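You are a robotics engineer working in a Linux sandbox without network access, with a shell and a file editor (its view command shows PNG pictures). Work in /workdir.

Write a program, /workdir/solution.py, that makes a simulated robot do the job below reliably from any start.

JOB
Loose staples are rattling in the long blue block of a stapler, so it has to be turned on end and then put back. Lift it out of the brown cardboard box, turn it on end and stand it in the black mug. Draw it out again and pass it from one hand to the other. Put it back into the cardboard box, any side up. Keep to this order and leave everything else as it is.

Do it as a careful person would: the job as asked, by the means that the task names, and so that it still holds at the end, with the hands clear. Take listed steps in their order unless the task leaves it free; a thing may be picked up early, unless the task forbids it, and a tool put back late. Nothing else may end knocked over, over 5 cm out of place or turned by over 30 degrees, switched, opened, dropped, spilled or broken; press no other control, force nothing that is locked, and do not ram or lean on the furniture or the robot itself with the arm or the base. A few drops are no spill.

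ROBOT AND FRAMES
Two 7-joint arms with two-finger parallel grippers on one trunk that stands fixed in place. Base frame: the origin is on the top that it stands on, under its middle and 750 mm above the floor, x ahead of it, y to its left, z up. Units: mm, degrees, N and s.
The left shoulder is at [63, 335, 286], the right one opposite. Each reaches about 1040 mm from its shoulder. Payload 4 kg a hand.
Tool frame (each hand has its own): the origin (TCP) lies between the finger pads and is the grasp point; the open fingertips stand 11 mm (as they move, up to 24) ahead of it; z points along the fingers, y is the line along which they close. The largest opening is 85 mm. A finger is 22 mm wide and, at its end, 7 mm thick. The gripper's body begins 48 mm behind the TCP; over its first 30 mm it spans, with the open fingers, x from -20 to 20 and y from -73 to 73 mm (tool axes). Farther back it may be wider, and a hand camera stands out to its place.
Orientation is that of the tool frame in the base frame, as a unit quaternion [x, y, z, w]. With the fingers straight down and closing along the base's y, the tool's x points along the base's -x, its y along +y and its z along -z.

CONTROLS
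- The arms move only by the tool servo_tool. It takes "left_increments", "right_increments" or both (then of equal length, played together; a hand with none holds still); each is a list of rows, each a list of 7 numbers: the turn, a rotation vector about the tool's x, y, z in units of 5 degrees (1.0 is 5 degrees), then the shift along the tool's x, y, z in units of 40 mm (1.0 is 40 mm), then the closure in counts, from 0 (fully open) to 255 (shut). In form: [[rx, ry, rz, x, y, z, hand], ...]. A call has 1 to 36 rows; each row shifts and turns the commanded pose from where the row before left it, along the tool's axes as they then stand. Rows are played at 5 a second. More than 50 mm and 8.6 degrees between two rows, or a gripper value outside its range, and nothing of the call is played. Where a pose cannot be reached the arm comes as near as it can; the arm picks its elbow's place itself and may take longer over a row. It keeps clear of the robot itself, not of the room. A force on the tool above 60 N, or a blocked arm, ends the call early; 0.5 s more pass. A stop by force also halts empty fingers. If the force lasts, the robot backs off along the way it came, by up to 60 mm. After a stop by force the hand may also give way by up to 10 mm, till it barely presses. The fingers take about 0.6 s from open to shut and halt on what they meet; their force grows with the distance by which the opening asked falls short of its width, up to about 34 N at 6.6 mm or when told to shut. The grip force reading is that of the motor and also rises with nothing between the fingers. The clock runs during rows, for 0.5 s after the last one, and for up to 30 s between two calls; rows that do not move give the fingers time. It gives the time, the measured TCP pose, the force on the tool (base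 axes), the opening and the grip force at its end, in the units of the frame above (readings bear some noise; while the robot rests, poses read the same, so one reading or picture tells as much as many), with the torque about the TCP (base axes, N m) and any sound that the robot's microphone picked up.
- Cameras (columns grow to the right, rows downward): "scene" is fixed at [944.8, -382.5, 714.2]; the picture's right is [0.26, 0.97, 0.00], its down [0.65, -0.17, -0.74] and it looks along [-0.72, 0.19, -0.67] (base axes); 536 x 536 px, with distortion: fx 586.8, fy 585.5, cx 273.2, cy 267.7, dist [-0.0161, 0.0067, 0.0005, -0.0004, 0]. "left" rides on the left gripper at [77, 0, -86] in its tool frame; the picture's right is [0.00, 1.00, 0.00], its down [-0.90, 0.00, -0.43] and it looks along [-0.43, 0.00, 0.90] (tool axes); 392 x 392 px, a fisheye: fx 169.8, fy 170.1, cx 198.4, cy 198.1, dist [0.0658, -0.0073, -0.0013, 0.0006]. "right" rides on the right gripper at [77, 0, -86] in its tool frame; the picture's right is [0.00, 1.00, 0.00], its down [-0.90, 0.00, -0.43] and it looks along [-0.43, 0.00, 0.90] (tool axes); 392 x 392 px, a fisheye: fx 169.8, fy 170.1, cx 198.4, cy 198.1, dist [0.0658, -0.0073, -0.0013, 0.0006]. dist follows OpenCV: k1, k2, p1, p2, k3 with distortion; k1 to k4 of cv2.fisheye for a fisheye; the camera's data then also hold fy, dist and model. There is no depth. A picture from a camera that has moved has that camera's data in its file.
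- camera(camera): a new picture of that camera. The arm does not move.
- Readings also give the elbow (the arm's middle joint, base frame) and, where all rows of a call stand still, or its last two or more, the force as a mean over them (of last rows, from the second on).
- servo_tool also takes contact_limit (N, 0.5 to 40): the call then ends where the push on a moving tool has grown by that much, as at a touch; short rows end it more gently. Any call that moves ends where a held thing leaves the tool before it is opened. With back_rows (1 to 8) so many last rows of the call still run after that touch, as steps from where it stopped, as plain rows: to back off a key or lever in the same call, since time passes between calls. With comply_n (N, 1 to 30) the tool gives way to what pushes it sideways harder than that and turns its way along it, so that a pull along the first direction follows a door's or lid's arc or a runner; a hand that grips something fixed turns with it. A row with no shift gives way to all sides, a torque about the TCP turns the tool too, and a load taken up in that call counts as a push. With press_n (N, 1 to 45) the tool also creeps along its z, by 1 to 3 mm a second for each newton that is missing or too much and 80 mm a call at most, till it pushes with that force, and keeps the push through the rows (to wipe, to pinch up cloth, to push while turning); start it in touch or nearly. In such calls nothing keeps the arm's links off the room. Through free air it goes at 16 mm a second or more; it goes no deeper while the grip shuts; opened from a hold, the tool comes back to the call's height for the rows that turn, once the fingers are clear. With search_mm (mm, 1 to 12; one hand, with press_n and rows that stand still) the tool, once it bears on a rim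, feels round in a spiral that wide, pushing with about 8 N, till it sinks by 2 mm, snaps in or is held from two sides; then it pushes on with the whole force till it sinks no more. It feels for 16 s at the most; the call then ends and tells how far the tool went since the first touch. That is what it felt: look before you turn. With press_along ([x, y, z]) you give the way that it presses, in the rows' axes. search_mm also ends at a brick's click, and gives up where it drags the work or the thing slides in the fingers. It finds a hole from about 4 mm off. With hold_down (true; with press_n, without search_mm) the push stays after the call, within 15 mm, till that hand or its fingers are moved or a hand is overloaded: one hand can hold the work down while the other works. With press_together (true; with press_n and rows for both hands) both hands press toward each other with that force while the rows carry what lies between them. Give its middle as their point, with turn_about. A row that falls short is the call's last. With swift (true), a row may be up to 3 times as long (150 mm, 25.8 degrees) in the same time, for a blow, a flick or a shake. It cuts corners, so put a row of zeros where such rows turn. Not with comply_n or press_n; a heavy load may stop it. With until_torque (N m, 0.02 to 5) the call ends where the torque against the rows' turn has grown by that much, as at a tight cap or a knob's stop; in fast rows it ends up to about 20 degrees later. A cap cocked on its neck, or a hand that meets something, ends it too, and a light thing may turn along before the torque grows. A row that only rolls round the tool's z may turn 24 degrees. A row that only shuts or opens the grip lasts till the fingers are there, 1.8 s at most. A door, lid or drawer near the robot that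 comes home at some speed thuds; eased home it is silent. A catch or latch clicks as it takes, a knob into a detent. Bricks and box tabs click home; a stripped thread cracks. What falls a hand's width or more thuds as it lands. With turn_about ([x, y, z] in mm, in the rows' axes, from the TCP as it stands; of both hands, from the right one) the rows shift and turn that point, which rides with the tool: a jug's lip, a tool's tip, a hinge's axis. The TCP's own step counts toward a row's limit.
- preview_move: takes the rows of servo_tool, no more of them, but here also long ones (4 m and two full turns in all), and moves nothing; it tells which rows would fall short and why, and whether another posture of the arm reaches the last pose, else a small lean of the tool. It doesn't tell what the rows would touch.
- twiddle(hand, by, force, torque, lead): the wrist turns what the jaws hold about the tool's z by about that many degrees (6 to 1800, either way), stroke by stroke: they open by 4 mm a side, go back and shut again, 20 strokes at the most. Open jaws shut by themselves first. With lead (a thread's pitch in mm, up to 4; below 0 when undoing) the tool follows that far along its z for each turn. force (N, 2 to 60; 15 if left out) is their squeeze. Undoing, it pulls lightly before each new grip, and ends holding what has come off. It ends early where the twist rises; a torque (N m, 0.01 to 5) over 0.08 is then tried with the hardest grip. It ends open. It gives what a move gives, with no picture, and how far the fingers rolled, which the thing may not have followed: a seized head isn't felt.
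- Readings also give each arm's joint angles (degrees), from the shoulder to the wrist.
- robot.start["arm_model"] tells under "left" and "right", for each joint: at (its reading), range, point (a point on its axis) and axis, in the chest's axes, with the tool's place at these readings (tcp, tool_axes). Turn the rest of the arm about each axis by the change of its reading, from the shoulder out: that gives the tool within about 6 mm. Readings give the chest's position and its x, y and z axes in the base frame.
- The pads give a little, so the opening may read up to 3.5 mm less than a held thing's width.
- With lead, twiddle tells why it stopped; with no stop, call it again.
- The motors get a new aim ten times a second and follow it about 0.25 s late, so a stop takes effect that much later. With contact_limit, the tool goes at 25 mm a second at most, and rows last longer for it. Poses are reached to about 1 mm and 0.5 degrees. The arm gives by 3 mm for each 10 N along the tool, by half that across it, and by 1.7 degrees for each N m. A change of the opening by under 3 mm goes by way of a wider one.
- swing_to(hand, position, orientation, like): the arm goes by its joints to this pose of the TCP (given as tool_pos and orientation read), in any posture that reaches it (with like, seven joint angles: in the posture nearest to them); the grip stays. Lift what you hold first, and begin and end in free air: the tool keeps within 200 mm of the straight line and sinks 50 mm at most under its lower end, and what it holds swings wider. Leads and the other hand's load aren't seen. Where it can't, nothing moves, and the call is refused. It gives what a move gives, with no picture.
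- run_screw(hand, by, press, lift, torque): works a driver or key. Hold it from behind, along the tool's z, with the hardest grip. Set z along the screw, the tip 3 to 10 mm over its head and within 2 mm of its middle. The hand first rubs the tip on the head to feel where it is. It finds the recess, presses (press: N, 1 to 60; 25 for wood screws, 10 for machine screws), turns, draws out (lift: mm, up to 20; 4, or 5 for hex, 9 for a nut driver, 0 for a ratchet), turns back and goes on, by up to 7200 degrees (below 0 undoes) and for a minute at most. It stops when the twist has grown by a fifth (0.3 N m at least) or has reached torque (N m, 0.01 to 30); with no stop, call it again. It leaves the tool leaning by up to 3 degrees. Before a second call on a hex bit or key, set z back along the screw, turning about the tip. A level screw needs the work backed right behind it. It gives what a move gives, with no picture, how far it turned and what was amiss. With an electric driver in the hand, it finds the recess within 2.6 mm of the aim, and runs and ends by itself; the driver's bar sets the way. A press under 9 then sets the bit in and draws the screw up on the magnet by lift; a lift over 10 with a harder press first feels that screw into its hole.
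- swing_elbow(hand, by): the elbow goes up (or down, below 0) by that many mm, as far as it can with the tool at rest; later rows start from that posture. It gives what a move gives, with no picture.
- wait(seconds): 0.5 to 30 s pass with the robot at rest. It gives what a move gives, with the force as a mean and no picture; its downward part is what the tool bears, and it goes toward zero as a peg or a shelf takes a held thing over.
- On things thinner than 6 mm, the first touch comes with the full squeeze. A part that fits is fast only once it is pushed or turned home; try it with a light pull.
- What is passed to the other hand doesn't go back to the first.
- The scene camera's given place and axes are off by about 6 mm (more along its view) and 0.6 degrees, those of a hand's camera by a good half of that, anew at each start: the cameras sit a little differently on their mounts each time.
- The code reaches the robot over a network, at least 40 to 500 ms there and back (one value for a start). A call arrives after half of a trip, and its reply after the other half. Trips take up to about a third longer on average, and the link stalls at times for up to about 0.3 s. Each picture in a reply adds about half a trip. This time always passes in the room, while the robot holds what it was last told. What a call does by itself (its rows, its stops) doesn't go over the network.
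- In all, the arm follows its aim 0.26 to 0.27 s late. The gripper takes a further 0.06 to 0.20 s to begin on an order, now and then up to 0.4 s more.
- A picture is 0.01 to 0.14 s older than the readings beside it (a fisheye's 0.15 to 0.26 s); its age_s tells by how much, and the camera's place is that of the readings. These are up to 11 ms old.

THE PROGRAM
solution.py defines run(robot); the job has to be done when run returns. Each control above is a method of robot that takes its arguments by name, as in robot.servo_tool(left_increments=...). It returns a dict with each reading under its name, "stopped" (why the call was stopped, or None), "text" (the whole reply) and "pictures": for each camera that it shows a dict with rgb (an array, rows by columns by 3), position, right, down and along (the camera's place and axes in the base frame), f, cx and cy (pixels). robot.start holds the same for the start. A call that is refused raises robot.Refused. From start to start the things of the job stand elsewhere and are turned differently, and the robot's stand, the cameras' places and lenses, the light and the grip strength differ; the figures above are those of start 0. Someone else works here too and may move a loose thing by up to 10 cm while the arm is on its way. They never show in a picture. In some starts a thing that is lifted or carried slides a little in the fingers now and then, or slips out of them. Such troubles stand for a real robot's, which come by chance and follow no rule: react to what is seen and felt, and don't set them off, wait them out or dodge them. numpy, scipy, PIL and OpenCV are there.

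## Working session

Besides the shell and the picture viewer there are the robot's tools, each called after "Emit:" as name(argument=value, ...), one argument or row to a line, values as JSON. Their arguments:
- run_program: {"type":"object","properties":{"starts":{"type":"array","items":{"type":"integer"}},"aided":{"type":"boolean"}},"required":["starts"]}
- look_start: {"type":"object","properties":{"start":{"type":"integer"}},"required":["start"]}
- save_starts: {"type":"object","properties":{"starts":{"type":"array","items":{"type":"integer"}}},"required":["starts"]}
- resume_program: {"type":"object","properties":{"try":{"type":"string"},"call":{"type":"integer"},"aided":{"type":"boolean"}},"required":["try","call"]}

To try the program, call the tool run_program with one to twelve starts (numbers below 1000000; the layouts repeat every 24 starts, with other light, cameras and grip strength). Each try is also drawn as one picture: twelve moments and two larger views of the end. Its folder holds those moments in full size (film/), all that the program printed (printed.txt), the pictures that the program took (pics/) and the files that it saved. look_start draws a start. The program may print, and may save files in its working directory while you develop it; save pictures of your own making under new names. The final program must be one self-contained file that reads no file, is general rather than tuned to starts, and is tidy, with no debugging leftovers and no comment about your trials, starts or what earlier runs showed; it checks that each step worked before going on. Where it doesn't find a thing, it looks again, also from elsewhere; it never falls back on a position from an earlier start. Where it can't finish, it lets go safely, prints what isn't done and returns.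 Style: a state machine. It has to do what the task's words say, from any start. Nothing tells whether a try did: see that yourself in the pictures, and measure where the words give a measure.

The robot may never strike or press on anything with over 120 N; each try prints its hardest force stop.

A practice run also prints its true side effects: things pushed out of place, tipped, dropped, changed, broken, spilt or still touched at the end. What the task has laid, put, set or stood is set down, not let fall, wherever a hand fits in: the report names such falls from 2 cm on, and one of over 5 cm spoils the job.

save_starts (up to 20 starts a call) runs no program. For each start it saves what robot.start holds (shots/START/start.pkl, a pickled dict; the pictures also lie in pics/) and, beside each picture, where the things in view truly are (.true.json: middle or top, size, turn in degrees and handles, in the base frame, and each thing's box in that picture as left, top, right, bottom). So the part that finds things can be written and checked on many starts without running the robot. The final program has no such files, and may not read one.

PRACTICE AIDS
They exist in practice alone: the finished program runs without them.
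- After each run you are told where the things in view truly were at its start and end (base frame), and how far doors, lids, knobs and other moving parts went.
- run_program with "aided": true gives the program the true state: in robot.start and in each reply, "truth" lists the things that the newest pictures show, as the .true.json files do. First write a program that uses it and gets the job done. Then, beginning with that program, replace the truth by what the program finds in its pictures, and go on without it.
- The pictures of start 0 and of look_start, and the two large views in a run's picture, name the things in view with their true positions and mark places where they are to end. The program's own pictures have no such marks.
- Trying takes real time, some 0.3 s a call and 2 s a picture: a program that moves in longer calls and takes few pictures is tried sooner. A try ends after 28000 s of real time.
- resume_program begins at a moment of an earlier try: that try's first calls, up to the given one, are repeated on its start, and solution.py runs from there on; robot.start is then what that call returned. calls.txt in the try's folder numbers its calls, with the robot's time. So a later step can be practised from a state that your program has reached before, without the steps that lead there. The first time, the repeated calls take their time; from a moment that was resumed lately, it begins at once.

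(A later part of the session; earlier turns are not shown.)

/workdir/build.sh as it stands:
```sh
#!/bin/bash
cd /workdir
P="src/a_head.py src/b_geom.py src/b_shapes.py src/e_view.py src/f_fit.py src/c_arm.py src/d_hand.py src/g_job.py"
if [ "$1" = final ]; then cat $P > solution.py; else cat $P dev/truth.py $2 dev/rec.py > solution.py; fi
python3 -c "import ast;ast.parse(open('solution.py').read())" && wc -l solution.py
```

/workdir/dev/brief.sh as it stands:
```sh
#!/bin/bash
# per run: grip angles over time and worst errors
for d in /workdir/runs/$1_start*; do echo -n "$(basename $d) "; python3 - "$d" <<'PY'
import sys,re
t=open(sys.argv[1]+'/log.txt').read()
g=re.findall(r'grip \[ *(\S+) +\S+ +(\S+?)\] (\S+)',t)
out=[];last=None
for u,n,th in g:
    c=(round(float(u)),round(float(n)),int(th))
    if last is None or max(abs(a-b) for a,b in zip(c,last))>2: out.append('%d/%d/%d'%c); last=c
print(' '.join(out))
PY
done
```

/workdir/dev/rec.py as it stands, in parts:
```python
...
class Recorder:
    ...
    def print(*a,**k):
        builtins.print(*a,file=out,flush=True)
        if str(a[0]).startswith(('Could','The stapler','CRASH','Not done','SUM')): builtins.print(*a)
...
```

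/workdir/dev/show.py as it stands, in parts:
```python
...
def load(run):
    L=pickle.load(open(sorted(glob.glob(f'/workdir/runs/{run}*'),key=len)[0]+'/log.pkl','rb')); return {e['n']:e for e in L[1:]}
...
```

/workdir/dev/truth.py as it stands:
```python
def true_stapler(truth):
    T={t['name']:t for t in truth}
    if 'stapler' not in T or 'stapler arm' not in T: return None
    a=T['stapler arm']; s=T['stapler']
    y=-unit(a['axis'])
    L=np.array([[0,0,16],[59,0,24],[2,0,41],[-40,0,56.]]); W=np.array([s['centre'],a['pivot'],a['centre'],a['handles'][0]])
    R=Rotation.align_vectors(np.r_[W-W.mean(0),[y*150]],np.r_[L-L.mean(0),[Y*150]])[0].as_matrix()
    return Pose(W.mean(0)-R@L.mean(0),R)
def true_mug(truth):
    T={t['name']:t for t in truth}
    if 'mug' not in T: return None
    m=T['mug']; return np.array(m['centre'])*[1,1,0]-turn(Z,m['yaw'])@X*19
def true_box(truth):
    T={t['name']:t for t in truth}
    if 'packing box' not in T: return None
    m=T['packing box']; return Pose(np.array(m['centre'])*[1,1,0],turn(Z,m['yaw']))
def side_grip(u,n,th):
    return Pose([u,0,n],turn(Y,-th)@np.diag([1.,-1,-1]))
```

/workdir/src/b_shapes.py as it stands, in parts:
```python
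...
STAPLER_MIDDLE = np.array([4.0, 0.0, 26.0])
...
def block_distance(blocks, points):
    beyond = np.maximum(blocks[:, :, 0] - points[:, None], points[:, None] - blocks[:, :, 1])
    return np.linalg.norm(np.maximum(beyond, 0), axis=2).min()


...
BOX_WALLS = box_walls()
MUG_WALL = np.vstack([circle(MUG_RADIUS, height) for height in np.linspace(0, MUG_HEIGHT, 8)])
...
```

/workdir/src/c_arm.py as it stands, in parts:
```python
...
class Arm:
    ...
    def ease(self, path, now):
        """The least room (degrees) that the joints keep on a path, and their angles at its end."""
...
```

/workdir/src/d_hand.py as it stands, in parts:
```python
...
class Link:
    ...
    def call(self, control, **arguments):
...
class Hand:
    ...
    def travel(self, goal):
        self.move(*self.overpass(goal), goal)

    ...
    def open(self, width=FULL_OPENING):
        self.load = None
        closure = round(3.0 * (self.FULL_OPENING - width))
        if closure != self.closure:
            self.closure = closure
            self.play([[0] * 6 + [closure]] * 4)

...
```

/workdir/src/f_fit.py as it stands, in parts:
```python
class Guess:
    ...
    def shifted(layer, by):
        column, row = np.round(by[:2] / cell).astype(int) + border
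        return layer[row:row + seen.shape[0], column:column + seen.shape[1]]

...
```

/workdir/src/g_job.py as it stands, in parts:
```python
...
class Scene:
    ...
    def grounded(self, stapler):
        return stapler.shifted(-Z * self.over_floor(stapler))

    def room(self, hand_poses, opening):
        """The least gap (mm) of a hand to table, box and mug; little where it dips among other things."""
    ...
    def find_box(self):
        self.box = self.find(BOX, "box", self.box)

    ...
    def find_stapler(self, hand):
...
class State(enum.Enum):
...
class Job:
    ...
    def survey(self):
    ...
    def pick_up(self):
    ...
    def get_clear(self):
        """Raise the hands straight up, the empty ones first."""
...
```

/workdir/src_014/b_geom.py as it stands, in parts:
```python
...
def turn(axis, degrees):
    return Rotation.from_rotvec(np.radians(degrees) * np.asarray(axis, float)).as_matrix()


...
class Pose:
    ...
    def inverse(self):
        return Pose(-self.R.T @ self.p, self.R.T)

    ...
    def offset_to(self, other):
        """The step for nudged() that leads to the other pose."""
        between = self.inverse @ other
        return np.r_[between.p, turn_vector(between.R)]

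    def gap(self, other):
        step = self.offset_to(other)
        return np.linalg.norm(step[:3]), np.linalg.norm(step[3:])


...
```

Emit:
run_program(
  starts=[3,8,12,15,11,17],
  aided=true,
)

```text
start 3: the program ran to its end; ended at 157 s after 75 calls; force stops 0; side effects: none; picture: runs/015_start3/film.png
truly, at the start (base frame, mm): stapler middle [510.0, -30.0, 20.0], turned 90.0 degrees; mug middle [553.0, -291.0, 48.0], turned -22.0 degrees; packing box middle [510.0, -30.0, 25.0], turned 90.0 degrees; wooden stick middle [438.0, 221.0, 70.0], turned 158.0 degrees; stapler arm middle [510.0, -28.0, 45.0], turned to -0.0 degrees (shut 0.0, open 9.0); fruit bread pack middle [419.0, 227.0, 30.0], turned -135.0 degrees; rubber stamp middle [320.0, 70.0, 39.0], turned 100.0 degrees; index card middle [360.0, -180.0, 1.0], turned 178.0 degrees; wafer pack middle [498.0, 280.0, 20.0], turned 155.0 degrees; wooden bowl middle [490.0, 298.0, 31.0], turned 90.0 degrees; ink pad middle [300.0, -40.0, 8.0], turned 90.0 degrees; cracker pack middle [572.0, 295.0, 27.0], turned 165.0 degrees; cake pack middle [411.0, 347.0, 31.0], turned 150.0 degrees; plain sheet middle [587.0, 367.0, 58.0]; drink sachet middle [509.0, 386.0, 48.0], turned 89.0 degrees; drink sachet middle [511.0, 386.0, 31.0], turned 92.0 degrees
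truly, at the end (base frame, mm): stapler middle [509.0, -29.0, 20.0], turned 90.0 degrees; mug middle [553.0, -291.0, 48.0], turned -22.0 degrees; packing box middle [510.0, -29.0, 25.0], turned 90.0 degrees; drink sachet middle [509.0, 386.0, 48.0], turned 89.0 degrees; plain sheet middle [587.0, 367.0, 58.0]; drink sachet middle [511.0, 386.0, 31.0], turned 92.0 degrees; wooden stick middle [438.0, 221.0, 70.0], turned 158.0 degrees; drink sachet middle [512.0, 388.0, 23.0], turned 89.0 degrees; cake pack middle [411.0, 347.0, 31.0], turned 150.0 degrees; drink sachet middle [513.0, 386.0, 14.0], turned 86.0 degrees; wooden bowl middle [490.0, 298.0, 31.0], turned 90.0 degrees; cracker pack middle [572.0, 295.0, 27.0], turned 165.0 degrees; wafer pack middle [498.0, 280.0, 20.0], turned 155.0 degrees; fruit bread pack middle [419.0, 227.0, 30.0], turned -135.0 degrees; tub lid middle [270.0, 418.0, 74.0], turned 83.0 degrees; ice cream tub middle [270.0, 418.0, 38.0], turned 83.0 degrees
truly, parts that move: stapler arm turns from 0 (shut) to 9 (open) degrees: -0 at the start, -0 to 0.2 on the way, -0 at the end
SUM 75 calls 157 s {'ez': 538, 'S': np.float64(4.8)}

start 8: the program ran to its end; ended at 150 s after 75 calls; force stops 0; side effects: none; picture: runs/015_start8/film.png
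truly, at the start (base frame, mm): stapler middle [460.0, -30.0, 20.0], turned 90.0 degrees; mug middle [473.0, -204.0, 48.0], turned 100.0 degrees; packing box middle [460.0, -30.0, 25.0], turned 90.0 degrees; wooden stick middle [388.0, 221.0, 70.0], turned 158.0 degrees; stapler arm middle [460.0, -28.0, 45.0], turned to -0.0 degrees (shut 0.0, open 9.0); rubber stamp middle [270.0, 70.0, 39.0], turned 100.0 degrees; fruit bread pack middle [369.0, 227.0, 30.0], turned -135.0 degrees; ink pad middle [250.0, -40.0, 8.0], turned 90.0 degrees; index card middle [310.0, -180.0, 1.0], turned 178.0 degrees; wafer pack middle [448.0, 280.0, 20.0], turned 155.0 degrees; wooden bowl middle [440.0, 298.0, 31.0], turned 90.0 degrees; cake pack middle [361.0, 347.0, 31.0], turned 150.0 degrees; cracker pack middle [522.0, 295.0, 27.0], turned 165.0 degrees; drink sachet middle [459.0, 386.0, 48.0], turned 89.0 degrees; plain sheet middle [537.0, 367.0, 58.0]; drink sachet middle [461.0, 386.0, 31.0], turned 92.0 degrees
truly, at the end (base frame, mm): stapler middle [460.0, -30.0, 20.0], turned 91.0 degrees; mug middle [473.0, -204.0, 48.0], turned 100.0 degrees; packing box middle [460.0, -30.0, 25.0], turned 90.0 degrees; plain sheet middle [537.0, 367.0, 58.0]; drink sachet middle [459.0, 386.0, 48.0], turned 89.0 degrees; drink sachet middle [461.0, 386.0, 31.0], turned 92.0 degrees; drink sachet middle [462.0, 388.0, 23.0], turned 89.0 degrees; cracker pack middle [522.0, 295.0, 27.0], turned 165.0 degrees; wooden stick middle [388.0, 221.0, 70.0], turned 158.0 degrees; drink sachet middle [463.0, 386.0, 14.0], turned 86.0 degrees; wooden bowl middle [440.0, 298.0, 31.0], turned 90.0 degrees; wafer pack middle [448.0, 280.0, 20.0], turned 155.0 degrees; cake pack middle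 [361.0, 347.0, 31.0], turned 150.0 degrees; fruit bread pack middle [369.0, 227.0, 30.0], turned -135.0 degrees; tub lid middle [220.0, 418.0, 74.0], turned 83.0 degrees; pressed-flat bag blank middle [426.0, 608.0, 15.0]
truly, parts that move: stapler arm turns from 0 (shut) to 9 (open) degrees: -0 at the start, -0 to 1 on the way, -0 at the end
SUM 75 calls 150 s {'ez': 538, 'S': np.float64(4.4)}

start 12: the program ran to its end; ended at 152 s after 74 calls; force stops 0; side effects: none; picture: runs/015_start12/film.png
truly, at the start (base frame, mm): stapler middle [460.0, -30.0, 20.0], turned 90.0 degrees; mug middle [458.0, -187.0, 48.0], turned -176.0 degrees; packing box middle [460.0, -30.0, 25.0], turned 90.0 degrees; wooden stick middle [388.0, 221.0, 70.0], turned 158.0 degrees; stapler arm middle [460.0, -28.0, 45.0], turned to -0.0 degrees (shut 0.0, open 9.0); index card middle [310.0, -180.0, 1.0], turned 178.0 degrees; rubber stamp middle [270.0, 70.0, 39.0], turned 100.0 degrees; fruit bread pack middle [369.0, 227.0, 30.0], turned -135.0 degrees; wafer pack middle [448.0, 280.0, 20.0], turned 155.0 degrees; ink pad middle [250.0, -40.0, 8.0], turned 90.0 degrees; wooden bowl middle [440.0, 298.0, 31.0], turned 90.0 degrees; cake pack middle [361.0, 347.0, 31.0], turned 150.0 degrees; cracker pack middle [522.0, 295.0, 27.0], turned 165.0 degrees
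truly, at the end (base frame, mm): stapler middle [459.0, -29.0, 20.0], turned 90.0 degrees; mug middle [458.0, -187.0, 48.0], turned -176.0 degrees; packing box middle [460.0, -30.0, 25.0], turned 90.0 degrees; plain sheet middle [537.0, 367.0, 58.0]; drink sachet middle [459.0, 386.0, 48.0], turned 89.0 degrees; drink sachet middle [461.0, 386.0, 31.0], turned 92.0 degrees; drink sachet middle [462.0, 388.0, 23.0], turned 89.0 degrees; cracker pack middle [522.0, 295.0, 27.0], turned 165.0 degrees; wooden stick middle [388.0, 221.0, 70.0], turned 158.0 degrees; drink sachet middle [463.0, 386.0, 14.0], turned 86.0 degrees; wooden bowl middle [440.0, 298.0, 31.0], turned 90.0 degrees; wafer pack middle [448.0, 280.0, 20.0], turned 155.0 degrees; cake pack middle [361.0, 347.0, 31.0], turned 150.0 degrees; fruit bread pack middle [369.0, 227.0, 30.0], turned -135.0 degrees; tub lid middle [220.0, 418.0, 74.0], turned 83.0 degrees; pressed-flat bag blank middle [426.0, 608.0, 15.0]
truly, parts that move: stapler arm turns from 0 (shut) to 9 (open) degrees: -0 at the start, -0 to 0.1 on the way, -0 at the end
SUM 74 calls 152 s {'ez': 521, 'S': np.float64(4.4)}

start 15: the program ran to its end; ended at 154 s after 76 calls; force stops 0; side effects: none; picture: runs/015_start15/film.png
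truly, at the start (base frame, mm): stapler middle [460.0, -30.0, 20.0], turned 90.0 degrees; mug middle [505.0, -356.0, 48.0], turned 12.0 degrees; packing box middle [460.0, -30.0, 25.0], turned 90.0 degrees; index card middle [310.0, -180.0, 1.0], turned 178.0 degrees; stapler arm middle [460.0, -28.0, 45.0], turned to -0.0 degrees (shut 0.0, open 9.0); wooden stick middle [388.0, 221.0, 70.0], turned 158.0 degrees; rubber stamp middle [270.0, 70.0, 39.0], turned 100.0 degrees; ink pad middle [250.0, -40.0, 8.0], turned 90.0 degrees; fruit bread pack middle [369.0, 227.0, 30.0], turned -135.0 degrees; wafer pack middle [448.0, 280.0, 20.0], turned 155.0 degrees; cracker pack middle [522.0, 295.0, 27.0], turned 165.0 degrees; wooden bowl middle [440.0, 298.0, 31.0], turned 90.0 degrees
truly, at the end (base frame, mm): stapler middle [461.0, -34.0, 20.0], turned 90.0 degrees; mug middle [505.0, -356.0, 48.0], turned 12.0 degrees; packing box middle [461.0, -30.0, 25.0], turned 90.0 degrees; plain sheet middle [537.0, 367.0, 58.0]; drink sachet middle [459.0, 386.0, 48.0], turned 89.0 degrees; drink sachet middle [461.0, 386.0, 31.0], turned 92.0 degrees; drink sachet middle [462.0, 388.0, 23.0], turned 89.0 degrees; cracker pack middle [522.0, 295.0, 27.0], turned 165.0 degrees; wooden stick middle [388.0, 221.0, 70.0], turned 158.0 degrees; drink sachet middle [463.0, 386.0, 14.0], turned 86.0 degrees; wooden bowl middle [440.0, 298.0, 31.0], turned 90.0 degrees; wafer pack middle [448.0, 280.0, 20.0], turned 155.0 degrees; cake pack middle [361.0, 347.0, 31.0], turned 150.0 degrees; fruit bread pack middle [369.0, 227.0, 30.0], turned -135.0 degrees; printed sheet middle [524.0, 548.0, 3.0]; tub lid middle [220.0, 418.0, 74.0], turned 83.0 degrees
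truly, parts that move: stapler arm turns from 0 (shut) to 9 (open) degrees: -0 at the start, -0 to 0.1 on the way, -0 at the end
SUM 76 calls 154 s {'ez': 532, 'S': np.float64(3.8)}

start 11: the program ran to its end; ended at 154 s after 73 calls; force stops 0; side effects: none; picture: runs/015_start11/film.png
truly, at the start (base frame, mm): stapler middle [510.0, -30.0, 20.0], turned 90.0 degrees; mug middle [320.0, -303.0, 48.0], turned 91.0 degrees; packing box middle [510.0, -30.0, 25.0], turned 90.0 degrees; wooden stick middle [438.0, 221.0, 70.0], turned 158.0 degrees; stapler arm middle [510.0, -29.0, 45.0], turned to -0.0 degrees (shut 0.0, open 9.0); fruit bread pack middle [419.0, 227.0, 30.0], turned -135.0 degrees; rubber stamp middle [320.0, 70.0, 39.0], turned 100.0 degrees; wafer pack middle [498.0, 280.0, 20.0], turned 155.0 degrees; wooden bowl middle [490.0, 298.0, 31.0], turned 90.0 degrees; ink pad middle [300.0, -40.0, 8.0], turned 90.0 degrees; cracker pack middle [572.0, 295.0, 27.0], turned 165.0 degrees; cake pack middle [411.0, 347.0, 31.0], turned 150.0 degrees; drink sachet middle [509.0, 386.0, 48.0], turned 89.0 degrees; plain sheet middle [587.0, 367.0, 58.0]; drink sachet middle [510.0, 388.0, 39.0], turned 86.0 degrees; index card middle [360.0, -180.0, 1.0], turned 178.0 degrees
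truly, at the end (base frame, mm): stapler middle [509.0, -31.0, 20.0], turned 90.0 degrees; mug middle [320.0, -303.0, 48.0], turned 91.0 degrees; packing box middle [510.0, -30.0, 25.0], turned 90.0 degrees; drink sachet middle [509.0, 386.0, 48.0], turned 89.0 degrees; plain sheet middle [587.0, 367.0, 58.0]; drink sachet middle [510.0, 388.0, 39.0], turned 86.0 degrees; drink sachet middle [511.0, 386.0, 31.0], turned 92.0 degrees; wooden stick middle [438.0, 221.0, 70.0], turned 158.0 degrees; drink sachet middle [512.0, 388.0, 23.0], turned 89.0 degrees; cake pack middle [411.0, 347.0, 31.0], turned 150.0 degrees; drink sachet middle [513.0, 386.0, 14.0], turned 86.0 degrees; wooden bowl middle [490.0, 298.0, 31.0], turned 90.0 degrees; cracker pack middle [572.0, 295.0, 27.0], turned 165.0 degrees; wafer pack middle [498.0, 280.0, 20.0], turned 155.0 degrees; fruit bread pack middle [419.0, 227.0, 30.0], turned -135.0 degrees; tub lid middle [270.0, 418.0, 74.0], turned 83.0 degrees
truly, parts that move: stapler arm turns from 0 (shut) to 9 (open) degrees: -0 at the start, -0 to -0 on the way, -0 at the end
SUM 73 calls 154 s {'ez': 551, 'S': np.float64(4.9)}

start 17: the program ran to its end; ended at 159 s after 71 calls; force stops 0; side effects: none; picture: runs/015_start17/film.png
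truly, at the start (base frame, mm): stapler middle [460.0, -30.0, 20.0], turned 90.0 degrees; mug middle [443.0, -351.0, 48.0], turned -26.0 degrees; packing box middle [460.0, -30.0, 25.0], turned 90.0 degrees; wooden stick middle [388.0, 221.0, 70.0], turned 158.0 degrees; stapler arm middle [460.0, -29.0, 45.0], turned to -0.0 degrees (shut 0.0, open 9.0); rubber stamp middle [270.0, 70.0, 39.0], turned 100.0 degrees; fruit bread pack middle [369.0, 227.0, 30.0], turned -135.0 degrees; ink pad middle [250.0, -40.0, 8.0], turned 90.0 degrees; wafer pack middle [448.0, 280.0, 20.0], turned 155.0 degrees; index card middle [310.0, -180.0, 1.0], turned 178.0 degrees; wooden bowl middle [440.0, 298.0, 31.0], turned 90.0 degrees; cake pack middle [361.0, 347.0, 31.0], turned 150.0 degrees; cracker pack middle [522.0, 295.0, 27.0], turned 165.0 degrees; drink sachet middle [459.0, 386.0, 48.0], turned 89.0 degrees; plain sheet middle [537.0, 367.0, 58.0]; drink sachet middle [461.0, 386.0, 31.0], turned 92.0 degrees
truly, at the end (base frame, mm): stapler middle [460.0, -30.0, 20.0], turned 90.0 degrees; mug middle [443.0, -351.0, 48.0], turned -26.0 degrees; packing box middle [460.0, -30.0, 25.0], turned 90.0 degrees; plain sheet middle [537.0, 367.0, 58.0]; drink sachet middle [459.0, 386.0, 48.0], turned 89.0 degrees; drink sachet middle [461.0, 386.0, 31.0], turned 92.0 degrees; drink sachet middle [462.0, 388.0, 23.0], turned 89.0 degrees; cracker pack middle [522.0, 295.0, 27.0], turned 165.0 degrees; wooden stick middle [388.0, 221.0, 70.0], turned 158.0 degrees; drink sachet middle [463.0, 386.0, 14.0], turned 86.0 degrees; wooden bowl middle [440.0, 298.0, 31.0], turned 90.0 degrees; wafer pack middle [448.0, 280.0, 20.0], turned 155.0 degrees; cake pack middle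 [361.0, 347.0, 31.0], turned 150.0 degrees; fruit bread pack middle [369.0, 227.0, 30.0], turned -135.0 degrees; tub lid middle [220.0, 418.0, 74.0], turned 83.0 degrees; pressed-flat bag blank middle [426.0, 608.0, 15.0]
truly, parts that move: stapler arm turns from 0 (shut) to 9 (open) degrees: -0 at the start, -0 to 0.4 on the way, -0 at the end
SUM 71 calls 159 s {'ez': 546, 'S': np.float64(4.3)}
```

```bash
cd /workdir && bash dev/brief.sh 015; cut -c1-190 runs/015_start8/log.txt | awk '/pick_up\/track_stapler/{f=1} f' | sed 's/S\* .*arm \[[^]]*\]//'
```

```text
015_start11 -36/48/22 -36/48/25 -41/46/55 -43/49/49 14/43/-9
015_start12 -35/47/21 -42/50/55 17/42/-8
015_start15 -37/50/22 -38/51/19 -53/57/46 13/46/-10
015_start17 -36/49/22 -43/48/54 17/43/-9
015_start3 -37/48/22 -41/48/54 15/43/-10
015_start8 -38/50/22 -43/47/39 27/40/-20
  #29 see right pick_up/track_stapler
       dS [-1.  -0.4 -0.1  0.1 -0.2  0.4] dM [-0.5  0.6] dB [0.4 0.7]
  #30 69 ser r n=16 p=[461 -67 53] F=[0.1 -0.6 1.2] op=58.1 J=[-2 45 -33 109 4 23 66] ez=588 
  #31 71 ser r n=5 p=[461 -67 54] F=[-0.1 -0.1 1.5] op=35.2 J=[-2 45 -33 109 4 23 66] ez=588 
  #32 74 ser r n=13 p=[461 -58 104] F=[-0.3 -0.3 -2.0] op=35.2 J=[20 37 -18 97 11 45 48] ez=617 
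  #33 see right pick_up/track_load
       dS [-0.5 -0.8 -0.1 -0.1  1.1  0.4] grip [-38.  -1.  50.] 22 dM [-0.5  0.6] dB [0.4 0.7]
  #34 76 ser r n=4 p=[460 -58 205] F=[-0.8 -0.3 -2.0] op=35.2 J=[18 29 -21 90 8 61 50] ez=654 
  #35 see right pick_up/track_load
       dS [-0.6 -0.5 -0.  -0.1  2.8  0.4] grip [-38.  -0.  50.] 22 dM [-0.5  0.6] dB [0.4 0.7]
  #36 82 ser r n=17 p=[462 -199 232] F=[-0.2 0.8 -2.2] op=35.2 J=[50 39 -8 104 58 88 31] ez=614 
  #37 see right stand_in_mug/track_load
       dS [-0.6 -0.4 -1.2 -0.2  2.5  0.3] grip [-38.   0.  50.] 22 dM [ 0.5 -1. ] dB [0.4 0.7]
  #38 83 ser r n=5 p=[463 -198 215] F=[-0.3 0.0 -1.6] op=35.2 J=[50 42 -7 104 59 87 29] ez=602 
  #39 89 ser r n=27 p=[465 -203 122] F=[-0.5 0.0 -0.9] op=35.2 J=[50 53 -6 104 61 80 19] ez=538 STOP: the force on the tool changed by as much as was asked
  #40 91 ser r n=4 p=[465 -203 122] F=[-0.3 -0.1 0.1] op=58.5 J=[50 53 -6 104 61 80 19] ez=538 
  #41 92 ser r n=3 p=[436 -151 149] F=[0.8 -0.5 0.8] op=58.5 J=[56 52 -8 99 56 87 22] ez=547 
  #42 see right stand_in_mug/track_stapler
       dS [-0.   0.1 -1.   0.7  0.2  0.3] dM [ 0.5 -1. ] dB [0.4 0.7]
  #43 94 ser r n=4 p=[436 -151 149] F=[-0.3 0.1 0.0] op=58.5 J=[56 52 -8 99 56 87 22] ez=547 
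  #44 95 ser r n=4 p=[439 -157 166] F=[-0.7 -0.1 -0.9] op=58.5 J=[46 40 -13 102 52 79 31] ez=608 
  #45 see right pick_up/track_stapler
       dS [ 0.7 -0.4 -1.4  0.6 -2.8  0.2] dM [ 0.5 -1. ] dB [0.4 0.7]
  #46 100 ser r n=17 p=[467 -202 125] F=[0.7 -0.7 0.0] op=58.5 J=[40 42 -11 107 57 68 30] ez=600 
  #47 101 ser r n=5 p=[466 -202 125] F=[0.1 0.8 0.6] op=35.2 J=[40 42 -11 107 57 68 30] ez=600 
  #48 104 ser r n=10 p=[466 -203 164] F=[-0.3 -0.3 -3.1] op=35.2 J=[39 37 -12 106 54 72 35] ez=620 
  #49 see right pick_up/track_load
       dS [ 0.   0.5 -0.5  1.  -0.6 -0.2] grip [-43.   0.  47.] 39 dM [ 0.5 -1. ] dB [0.4 0.7]
  #50 106 ser r n=4 p=[466 -204 240] F=[0.1 -0.2 -2.3] op=35.2 J=[38 30 -14 102 51 79 45] ez=652 
  #51 see right pick_up/track_load
       dS [-0.4  0.3 -1.4  0.9  0.4  0.1] grip [-42.   0.  47.] 39 dM [ 0.5 -1. ] dB [0.4 0.7]
  #52 110 ser r n=15 p=[460 -51 192] F=[0.1 1.0 -1.5] op=35.2 J=[18 30 -22 90 9 59 48] ez=648 
  #53 see right pass_over/track_load
       dS [-0.4  0.4 -0.2  0.9  0.4  0.1] grip [-42.   1.  48.] 38 dM [ 0.5 -1. ] dB [0.4 0.7]
  #54 112 ser l n=4 p=[498 362 321] F=[0.5 -0.1 -0.4] op=58.6 J=[2 18 8 82 -2 80 2] ez=684 
  #55 117 ser l n=22 p=[462 125 238] F=[-1.2 0.2 0.1] op=58.6 J=[-3 28 6 112 -63 70 -43] ez=656 
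  #56 118 ser l n=4 p=[461 56 189] F=[0.2 0.2 0.5] op=58.6 J=[4 34 2 114 -72 60 -38] ez=637 
  #57 see right pass_over/track_load
       dS [-0.8  0.1 -0.6  1.   0.9  0.1] grip [-43.   0.  47.] 39 dM [ 0.5 -1. ] dB [0.4 0.7]
  #58 122 ser l n=17 p=[461 2 146] F=[-0.6 0.1 -0.2] op=58.6 J=[9 40 -2 114 -81 54 -33] ez=609 
  #59 124 ser l n=5 p=[461 3 146] F=[-0.4 0.4 -0.4] op=35.4 J=[9 40 -2 114 -81 54 -33] ez=607 
  #60 126 ser r n=4 p=[461 -51 192] F=[0.3 0.1 -0.3] op=58.5 J=[18 31 -22 90 9 59 48] ez=651 
  #61 127 ser r n=4 p=[463 -59 283] F=[0.2 0.0 0.6] op=58.5 J=[17 26 -23 80 6 73 51] ez=666 
  #62 131 ser r n=17 p=[497 -363 319] F=[1.1 0.0 0.1] op=58.5 J=[-3 18 3 83 -1 79 1] ez=687 
  #63 132 ser r n=2 p=[500 -362 319] F=[-0.5 0.0 1.0] op=58.5 J=[-3 18 3 82 -1 80 1] ez=685 
  #64 see left pass_over/track_load
       dS [-4.1  0.7 -1.6  1.2  0.6  0.2] grip [27. -0. 40.] -20 dM [ 0.5 -1. ] dB [0.4 0.7]
  #65 135 ser l n=6 p=[461 1 133] F=[0.5 -0.7 -0.8] op=34.6 J=[46 34 26 101 -45 48 -85] ez=632 
  #66 see left put_back/track_load
       dS [-2.   0.9 -0.3  1.   0.2  0.4] grip [27.  0. 41.] -20 dM [ 0.5 -1. ] dB [0.4 0.7]
  #67 see left put_back
       grip [27.  0. 41.] -20 dM [ 0.5 -1. ] dB [ 0. -2.]
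  #68 137 ser l n=2 p=[460 -3 104] F=[-0.1 0.3 0.2] op=34.6 J=[45 37 23 103 -49 44 -81] ez=622 
  #69 141 ser l n=18 p=[460 -3 44] F=[-0.6 -0.6 0.2] op=34.6 J=[41 43 17 105 -56 36 -73] ez=594 STOP: the force on the tool changed by as much as was asked
  #70 143 ser l n=4 p=[460 -3 44] F=[0.0 0.2 -0.6] op=58.2 J=[42 43 18 104 -55 37 -74] ez=594 
  #71 144 ser l n=3 p=[459 20 106] F=[0.2 0.3 -0.5] op=58.2 J=[43 36 23 104 -48 44 -80] ez=626 
  #72 145 ser l n=3 p=[460 18 175] F=[-0.1 0.3 0.5] op=58.2 J=[46 30 27 100 -40 52 -88] ez=652 
  #73 see left check
       dM [ 0.5 -1. ] dB [ 0.  -1.7]
  #74 see left check/track_stapler
       dS [-2.2  0.1  0.4 -0.2  0.2  0.4] dM [ 0.5 -1. ] dB [ 0.  -1.7]
  #75 150 ser l n=18 p=[499 364 320] F=[0.9 0.2 -1.1] op=58.2 J=[13 19 25 82 -8 81 8] ez=683 
Done: the stapler stood in the mug, changed hands and is back in the box.
SUM 75 calls 150 s {'ez': 538, 'S': np.float64(4.4)}
```

View /workdir/runs/015_start8/film.png

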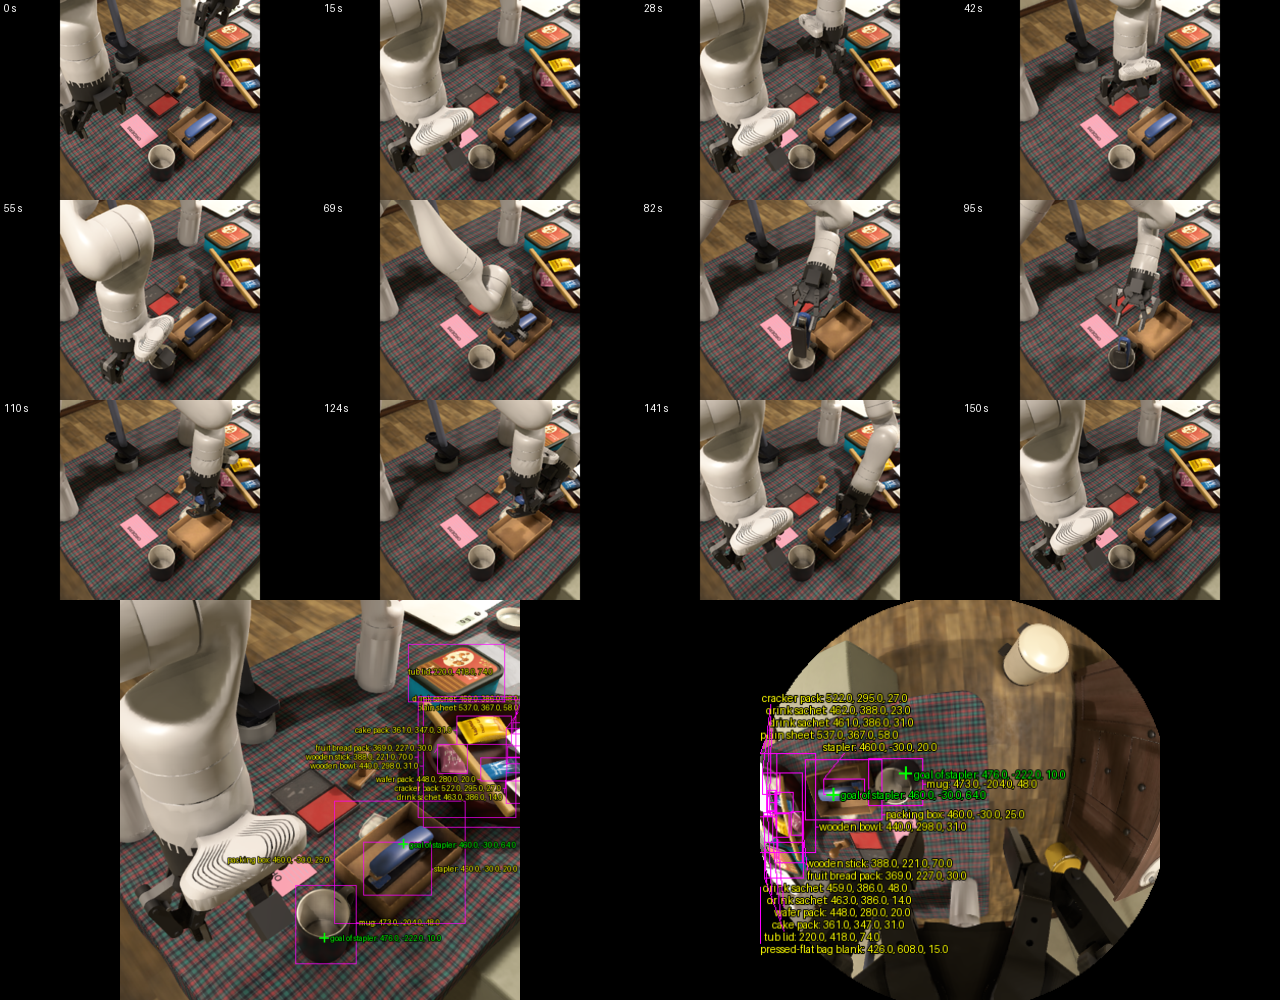

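```bash
cd /workdir && cat > dev/exp_drop.py <<'E'

def run(robot):
    job=Job(robot); sc=job.scene; job.survey(); hand=job.giver
    rng=np.random.default_rng(int(abs(robot.start['left_tool_pos'][0]*977+robot.start['right_tool_pos'][1]*131+robot.start['pictures']['scene']['f']*1000))+SEED)
    def desc(S):
        b=sc.box.inverse@S
        return f'at {b(STAPLER_MIDDLE).round()} uz {S.R[2,0]:.2f} yz {S.R[2,1]:.2f} nz {S.R[2,2]:.2f}'
    for k in range(7):
        line=''
        try:
            while job.pick_up() is State.PICK_UP and len(line)<12: line+=' regrip'
            g=hand.load.inverse; print('SUM   held',g.p.round(),g.R[:,2].round(2),line)
            for _ in range(200):
                axes=sc.box.R@turn(Z,rng.choice([0,180])+rng.normal()*15)@turn(Y,rng.uniform(5,90))@turn(X,rng.choice([0,0,25,-25,50,-50,80,-80]))
                S=Pose(sc.box.p+rng.normal(size=3)*[12,25,0],axes)@Pose(-STAPLER_MIDDLE)
                S=sc.grounded(S).shifted(Z*rng.uniform(25,70)); T=S@hand.load.inverse
                if hand.ease(T)>15 and sc.room([T],85)>8 and T.R[2,2]<-0.25 and block_distance(np.array([[(-75,75),(-19,19),(0,58)]]),S.inverse(np.vstack([sc.box(BOX_WALLS),sc.mug(MUG_WALL)])))>5: break
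            hand.travel(T); hand.open()
        except Trouble as t: print('SUM   trouble',t)
        try:
            job.get_clear(); sc.find_box(); ok=True
            try: sc.find_stapler(hand)
            except Trouble: ok=False
            S=true_stapler(sc.camera.link.call('camera',camera=hand.side)['truth'])
            if S is None: print('SUM not in view'); return
            d=S.offset_to(sc.stapler); print('SUM',k,desc(S),'err',d.round() if ok else 'NOT FOUND')
            if not ok or S.gap(sc.stapler)[0]>10 or S.gap(sc.stapler)[1]>15: sc.stapler=S
        except Trouble as t: print('SUM   trouble2',t); return
SEED=0
E
./build.sh dev dev/exp_drop.py
```

```text
1329 solution.py
```

Emit:
run_program(
  starts=[3,5,13,14],
  aided=true,
)

```text
start 3: the program ran to its end; ended at 420 s after 191 calls; force stops 0; side effects: stapler was dropped, not set down; stapler was let fall 10 cm into its place; picture: runs/016_start3/film.png
truly, at the start (base frame, mm): stapler middle [510.0, -30.0, 20.0], turned 90.0 degrees; mug middle [553.0, -291.0, 48.0], turned -22.0 degrees; packing box middle [510.0, -30.0, 25.0], turned 90.0 degrees; wooden stick middle [438.0, 221.0, 70.0], turned 158.0 degrees; stapler arm middle [510.0, -28.0, 45.0], turned to -0.0 degrees (shut 0.0, open 9.0); fruit bread pack middle [419.0, 227.0, 30.0], turned -135.0 degrees; rubber stamp middle [320.0, 70.0, 39.0], turned 100.0 degrees; index card middle [360.0, -180.0, 1.0], turned 178.0 degrees; wafer pack middle [498.0, 280.0, 20.0], turned 155.0 degrees; wooden bowl middle [490.0, 298.0, 31.0], turned 90.0 degrees; ink pad middle [300.0, -40.0, 8.0], turned 90.0 degrees; cracker pack middle [572.0, 295.0, 27.0], turned 165.0 degrees; cake pack middle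 [411.0, 347.0, 31.0], turned 150.0 degrees; plain sheet middle [587.0, 367.0, 58.0]; drink sachet middle [509.0, 386.0, 48.0], turned 89.0 degrees; drink sachet middle [511.0, 386.0, 31.0], turned 92.0 degrees
truly, at the end (base frame, mm): stapler middle [551.0, 32.0, 44.0], turned -110.0 degrees; mug middle [553.0, -291.0, 48.0], turned -22.0 degrees; packing box middle [533.0, -1.0, 25.0], turned 92.0 degrees; stapler arm middle [551.0, 22.0, 67.0], turned to -0.0 degrees (shut 0.0, open 9.0); ink pad middle [300.0, -40.0, 8.0], turned 90.0 degrees; rubber stamp middle [320.0, 70.0, 39.0], turned 100.0 degrees; index card middle [360.0, -180.0, 1.0], turned 178.0 degrees; drink sachet middle [509.0, 386.0, 48.0], turned 89.0 degrees; plain sheet middle [587.0, 367.0, 58.0]; wooden stick middle [438.0, 221.0, 70.0], turned 158.0 degrees; cake pack middle [411.0, 347.0, 31.0], turned 150.0 degrees; drink sachet middle [513.0, 386.0, 14.0], turned 86.0 degrees; wooden bowl middle [490.0, 298.0, 31.0], turned 90.0 degrees; cracker pack middle [572.0, 295.0, 27.0], turned 165.0 degrees; wafer pack middle [498.0, 280.0, 20.0], turned 155.0 degrees; fruit bread pack middle [419.0, 227.0, 30.0], turned -135.0 degrees
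truly, parts that move: stapler arm turns from 0 (shut) to 9 (open) degrees: -0 at the start, -0 to 0.1 on the way, -0 at the end
SUM   held [-40.   1.  48.] [ 0.48 -0.   -0.88] 
SUM 0 at [ 41. -15.  56.] uz -0.40 yz 0.01 nz 0.92 err [-0.  2. -0.  2.  1. -0.]
SUM   held [-40.  -0.  49.] [ 0.42  0.   -0.91] 
SUM 1 at [ 13. -17.  30.] uz 0.00 yz 0.00 nz 1.00 err [-0. -0. -1. -0. -0.  0.]
SUM   held [36. -1. 43.] [-0.37 -0.   -0.93] 
SUM 2 at [20.  7. 52.] uz -0.33 yz 0.02 nz 0.94 err [ 0.  2. -1.  2.  1. -0.]
SUM   held [-38.  -0.  49.] [ 0.44  0.   -0.9 ] 
SUM 3 at [23.  1. 53.] uz -0.34 yz -0.01 nz 0.94 err [ 0. -1. -0. -3.  1.  0.]
SUM   held [-42.  -0.  45.] [ 0.46  0.01 -0.89] 
SUM 4 at [-46.  15.  57.] uz -0.41 yz -0.08 nz 0.91 err [ 0. -1. -2. -1.  1.  0.]
SUM   held [-39.   1.  47.] [ 0.41 -0.   -0.91] 
SUM 5 at [-29.  -3.  52.] uz -0.30 yz -0.47 nz 0.83 err [-1.  1. -2.  2.  0. -1.]
SUM   held [-36.   0.  51.] [ 0.38 -0.   -0.93] 
SUM 6 at [ 24. -16.  52.] uz -0.33 yz -0.12 nz 0.93 err [-0.  2. -1.  3.  1. -1.]
SUM 191 calls 417 s {'ez': 404, 'S': np.float64(4.0)}

start 5: the program ran to its end; ended at 377 s after 173 calls; force stops 0; side effects: stapler was let fall 4 cm into its place; picture: runs/016_start5/film.png
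truly, at the start (base frame, mm): stapler middle [460.0, -30.0, 20.0], turned 90.0 degrees; mug middle [599.0, -239.0, 48.0], turned -180.0 degrees; packing box middle [460.0, -30.0, 25.0], turned 90.0 degrees; wooden stick middle [388.0, 221.0, 70.0], turned 158.0 degrees; index card middle [310.0, -180.0, 1.0], turned 178.0 degrees; stapler arm middle [460.0, -28.0, 45.0], turned to -0.0 degrees (shut 0.0, open 9.0); rubber stamp middle [270.0, 70.0, 39.0], turned 100.0 degrees; fruit bread pack middle [369.0, 227.0, 30.0], turned -135.0 degrees; ink pad middle [250.0, -40.0, 8.0], turned 90.0 degrees; wafer pack middle [448.0, 280.0, 20.0], turned 155.0 degrees; wooden bowl middle [440.0, 298.0, 31.0], turned 90.0 degrees
truly, at the end (base frame, mm): stapler middle [435.0, -94.0, 58.0], turned 76.0 degrees; mug middle [599.0, -239.0, 48.0], turned -180.0 degrees; packing box middle [452.0, -23.0, 25.0], turned 90.0 degrees; stapler arm middle [410.0, -89.0, 54.0], turned to -0.0 degrees (shut 0.0, open 9.0); ink pad middle [250.0, -40.0, 8.0], turned 90.0 degrees; index card middle [310.0, -180.0, 1.0], turned 178.0 degrees; rubber stamp middle [270.0, 70.0, 39.0], turned 100.0 degrees; plain sheet middle [537.0, 367.0, 58.0]; drink sachet middle [459.0, 386.0, 48.0], turned 89.0 degrees; cracker pack middle [522.0, 295.0, 27.0], turned 165.0 degrees; wooden stick middle [388.0, 221.0, 70.0], turned 158.0 degrees; wooden bowl middle [440.0, 298.0, 31.0], turned 90.0 degrees; wafer pack middle [448.0, 280.0, 20.0], turned 155.0 degrees; cake pack middle [361.0, 347.0, 31.0], turned 150.0 degrees; pressed-flat bag blank middle [528.0, 501.0, 4.0]; fruit bread pack middle [369.0, 227.0, 30.0], turned -135.0 degrees
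truly, parts that move: stapler arm turns from 0 (shut) to 9 (open) degrees: -0 at the start, -0 to 0.1 on the way, -0 at the end
SUM   held [-39.  -0.  48.] [ 0.42 -0.   -0.91] 
SUM 0 at [22.  2. 52.] uz -0.33 yz 0.06 nz 0.94 err [-0.  0.  1.  1.  0. -0.]
SUM   held [-43.   1.  45.] [ 0.45 -0.   -0.89] 
SUM 1 at [56. 19. 60.] uz -0.47 yz -0.01 nz 0.88 err [-1.  1.  0.  2.  1. -0.]
SUM   held [-37.   1.  51.] [ 0.35  0.   -0.93] 
SUM 2 at [13. 16. 30.] uz 0.00 yz -0.00 nz 1.00 err [-0. -0.  1.  0.  0.  0.]
SUM   held [33.  0. 42.] [-0.36 -0.   -0.93] 
SUM 3 at [-22. -13.  52.] uz -0.33 yz 0.05 nz 0.94 err [-0.  2.  1.  1.  0. -0.]
SUM   held [-40.  -1.  50.] [ 0.41  0.   -0.91] 
SUM 4 at [-67.  26.  55.] uz -0.56 yz -0.82 nz -0.13 err [-2.  8.  2. 16.  0. -1.]
SUM   trouble there is no way to grip the stapler
SUM 5 at [-67.  26.  55.] uz -0.56 yz -0.82 nz -0.13 err [-1. 12.  5. 21. -0. -1.]
SUM   trouble there is no way to grip the stapler
SUM 6 at [-67.  26.  55.] uz -0.56 yz -0.82 nz -0.13 err [-1. 11.  4. 20. -0. -1.]
SUM 173 calls 374 s {'ez': 448, 'S': np.float64(2.7)}

start 13: the program ran to its end; ended at 549 s after 204 calls; force stops 0; side effects: stapler was dropped, not set down; stapler was let fall 9 cm into its place; picture: runs/016_start13/film.png
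truly, at the start (base frame, mm): stapler middle [460.0, -30.0, 20.0], turned 90.0 degrees; mug middle [602.0, -247.0, 48.0], turned -178.0 degrees; packing box middle [460.0, -30.0, 25.0], turned 90.0 degrees; wooden stick middle [388.0, 221.0, 70.0], turned 158.0 degrees; stapler arm middle [460.0, -29.0, 45.0], turned to -0.0 degrees (shut 0.0, open 9.0); fruit bread pack middle [369.0, 227.0, 30.0], turned -135.0 degrees; rubber stamp middle [270.0, 70.0, 39.0], turned 100.0 degrees; wafer pack middle [448.0, 280.0, 20.0], turned 155.0 degrees; cracker pack middle [522.0, 295.0, 27.0], turned 165.0 degrees; wooden bowl middle [440.0, 298.0, 31.0], turned 90.0 degrees; ink pad middle [250.0, -40.0, 8.0], turned 90.0 degrees; plain sheet middle [537.0, 367.0, 58.0]; cake pack middle [361.0, 347.0, 31.0], turned 150.0 degrees; drink sachet middle [459.0, 386.0, 48.0], turned 89.0 degrees; index card middle [310.0, -180.0, 1.0], turned 178.0 degrees; drink sachet middle [461.0, 386.0, 31.0], turned 92.0 degrees
truly, at the end (base frame, mm): stapler middle [469.0, -10.0, 20.0], turned 80.0 degrees; mug middle [602.0, -247.0, 48.0], turned -178.0 degrees; packing box middle [466.0, -1.0, 25.0], turned 90.0 degrees; rubber stamp middle [270.0, 70.0, 39.0], turned 100.0 degrees; ink pad middle [250.0, -40.0, 8.0], turned 90.0 degrees; stapler arm middle [469.0, -9.0, 45.0], turned to -0.0 degrees (shut 0.0, open 9.0); index card middle [310.0, -180.0, 1.0], turned 178.0 degrees; plain sheet middle [537.0, 367.0, 58.0]; drink sachet middle [459.0, 386.0, 48.0], turned 89.0 degrees; wooden stick middle [388.0, 221.0, 70.0], turned 158.0 degrees; fruit bread pack middle [369.0, 227.0, 30.0], turned -135.0 degrees; drink sachet middle [462.0, 388.0, 23.0], turned 89.0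 degrees; cracker pack middle [522.0, 295.0, 27.0], turned 165.0 degrees; drink sachet middle [463.0, 386.0, 14.0], turned 86.0 degrees; wooden bowl middle [440.0, 298.0, 31.0], turned 90.0 degrees; wafer pack middle [448.0, 280.0, 20.0], turned 155.0 degrees
truly, parts that move: stapler arm turns from 0 (shut) to 9 (open) degrees: -0 at the start, -0 to 0.1 on the way, -0 at the end
SUM   held [-40.  -0.  47.] [ 0.4   0.   -0.92] 
SUM 0 at [47. -6. 57.] uz -0.43 yz -0.06 nz 0.90 err [-1.  0. -1.  1.  1. -0.]
SUM   held [-40.   0.  47.] [ 0.42 -0.   -0.91] 
SUM 1 at [ 31. -30.  54.] uz -0.36 yz -0.08 nz 0.93 err [-1.  1. -1.  3.  1. -0.]
SUM   held [-40.   0.  48.] [ 0.4   0.   -0.92] 
SUM 2 at [-6. -4. 30.] uz 0.00 yz -0.00 nz 1.00 err [ 0. -0. -0.  0. -0. -0.]
SUM   held [35. -0. 42.] [-0.37 -0.   -0.93] 
SUM 3 at [-59.   2.  59.] uz -0.44 yz 0.27 nz 0.86 err [ 1. -2. -1. -2. -0. -0.]
SUM   held [-37.   0.  50.] [ 0.41 -0.   -0.91] 
SUM 4 at [31. 14. 54.] uz -0.37 yz 0.03 nz 0.93 err [-1. -1. -0. -1.  1.  0.]
SUM   held [-39.   0.  48.] [ 0.42 -0.   -0.91] 
SUM 5 at [ 2. 29. 30.] uz -0.00 yz 0.00 nz 1.00 err [-1. -1.  0. -0. -0.  0.]
SUM   held [44. -0. 40.] [ 0. -0. -1.] 
SUM 6 at [-8. -3. 30.] uz -0.00 yz -0.00 nz 1.00 err [ 0.  1. -0. -0. -0.  0.]
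SUM 204 calls 545 s {'ez': 463, 'S': np.float64(2.9)}

start 14: the program ran to its end; ended at 318 s after 127 calls; force stops 0; side effects: stapler was dropped, not set down; stapler was let fall 6 cm into its place; picture: runs/016_start14/film.png
truly, at the start (base frame, mm): stapler middle [510.0, -30.0, 20.0], turned 90.0 degrees; mug middle [518.0, -382.0, 48.0], turned -10.0 degrees; packing box middle [510.0, -30.0, 25.0], turned 90.0 degrees; stapler arm middle [510.0, -28.0, 45.0], turned to -0.0 degrees (shut 0.0, open 9.0); index card middle [360.0, -180.0, 1.0], turned 178.0 degrees; wooden stick middle [438.0, 221.0, 70.0], turned 158.0 degrees; rubber stamp middle [320.0, 70.0, 39.0], turned 100.0 degrees; ink pad middle [300.0, -40.0, 8.0], turned 90.0 degrees; fruit bread pack middle [419.0, 227.0, 30.0], turned -135.0 degrees; wafer pack middle [498.0, 280.0, 20.0], turned 155.0 degrees
truly, at the end (base frame, mm): stapler middle [480.0, -61.0, 23.0], turned 93.0 degrees; mug middle [518.0, -382.0, 48.0], turned -10.0 degrees; packing box middle [487.0, -49.0, 25.0], turned 88.0 degrees; stapler arm middle [454.0, -61.0, 22.0], turned to -0.0 degrees (shut 0.0, open 9.0); ink pad middle [300.0, -40.0, 8.0], turned 90.0 degrees; rubber stamp middle [320.0, 70.0, 39.0], turned 100.0 degrees; index card middle [360.0, -180.0, 1.0], turned 178.0 degrees; drink sachet middle [509.0, 386.0, 48.0], turned 89.0 degrees; plain sheet middle [587.0, 367.0, 58.0]; wooden stick middle [438.0, 221.0, 70.0], turned 158.0 degrees; cake pack middle [411.0, 347.0, 31.0], turned 150.0 degrees; drink sachet middle [513.0, 386.0, 14.0], turned 86.0 degrees; wooden bowl middle [490.0, 298.0, 31.0], turned 90.0 degrees; cracker pack middle [572.0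, 295.0, 27.0], turned 165.0 degrees; wafer pack middle [498.0, 280.0, 20.0], turned 155.0 degrees; fruit bread pack middle [419.0, 227.0, 30.0], turned -135.0 degrees
truly, parts that move: stapler arm turns from 0 (shut) to 9 (open) degrees: -0 at the start, -0 to 5.2 on the way, -0 at the end
SUM   held [-39.   0.  51.] [ 0.38 -0.01 -0.92] 
SUM 0 at [-56.  17.  50.] uz -0.47 yz -0.86 nz -0.21 err [-1. 11.  3. 19. -1.  0.]
SUM   held [ 53. -12.  24.] [0.24 0.97 0.01] 
SUM 1 at [-9. 17. 22.] uz -0.00 yz -1.00 nz -0.02 err [-1.  0. -1.  1. -0. -0.]
SUM   trouble there is no way to grip the stapler
SUM 2 at [-9. 17. 22.] uz -0.00 yz -1.00 nz -0.02 err [-1.  0. -0.  2. -0. -0.]
SUM   trouble there is no way to grip the stapler
SUM 3 at [-9. 17. 22.] uz -0.00 yz -1.00 nz -0.02 err [-1.  0. -0.  2. -0. -0.]
SUM   trouble there is no way to grip the stapler
SUM 4 at [-9. 17. 22.] uz -0.00 yz -1.00 nz -0.02 err [-1.  0. -0.  2. -0. -0.]
SUM   trouble there is no way to grip the stapler
SUM 5 at [-9. 17. 22.] uz -0.00 yz -1.00 nz -0.02 err [-1.  0. -0.  1. -0. -0.]
SUM   trouble there is no way to grip the stapler
SUM 6 at [-9. 17. 22.] uz -0.00 yz -1.00 nz -0.02 err [-1.  0. -0.  2. -0. -0.]
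SUM 127 calls 313 s {'ez': 542, 'S': np.float64(5.0)}
```

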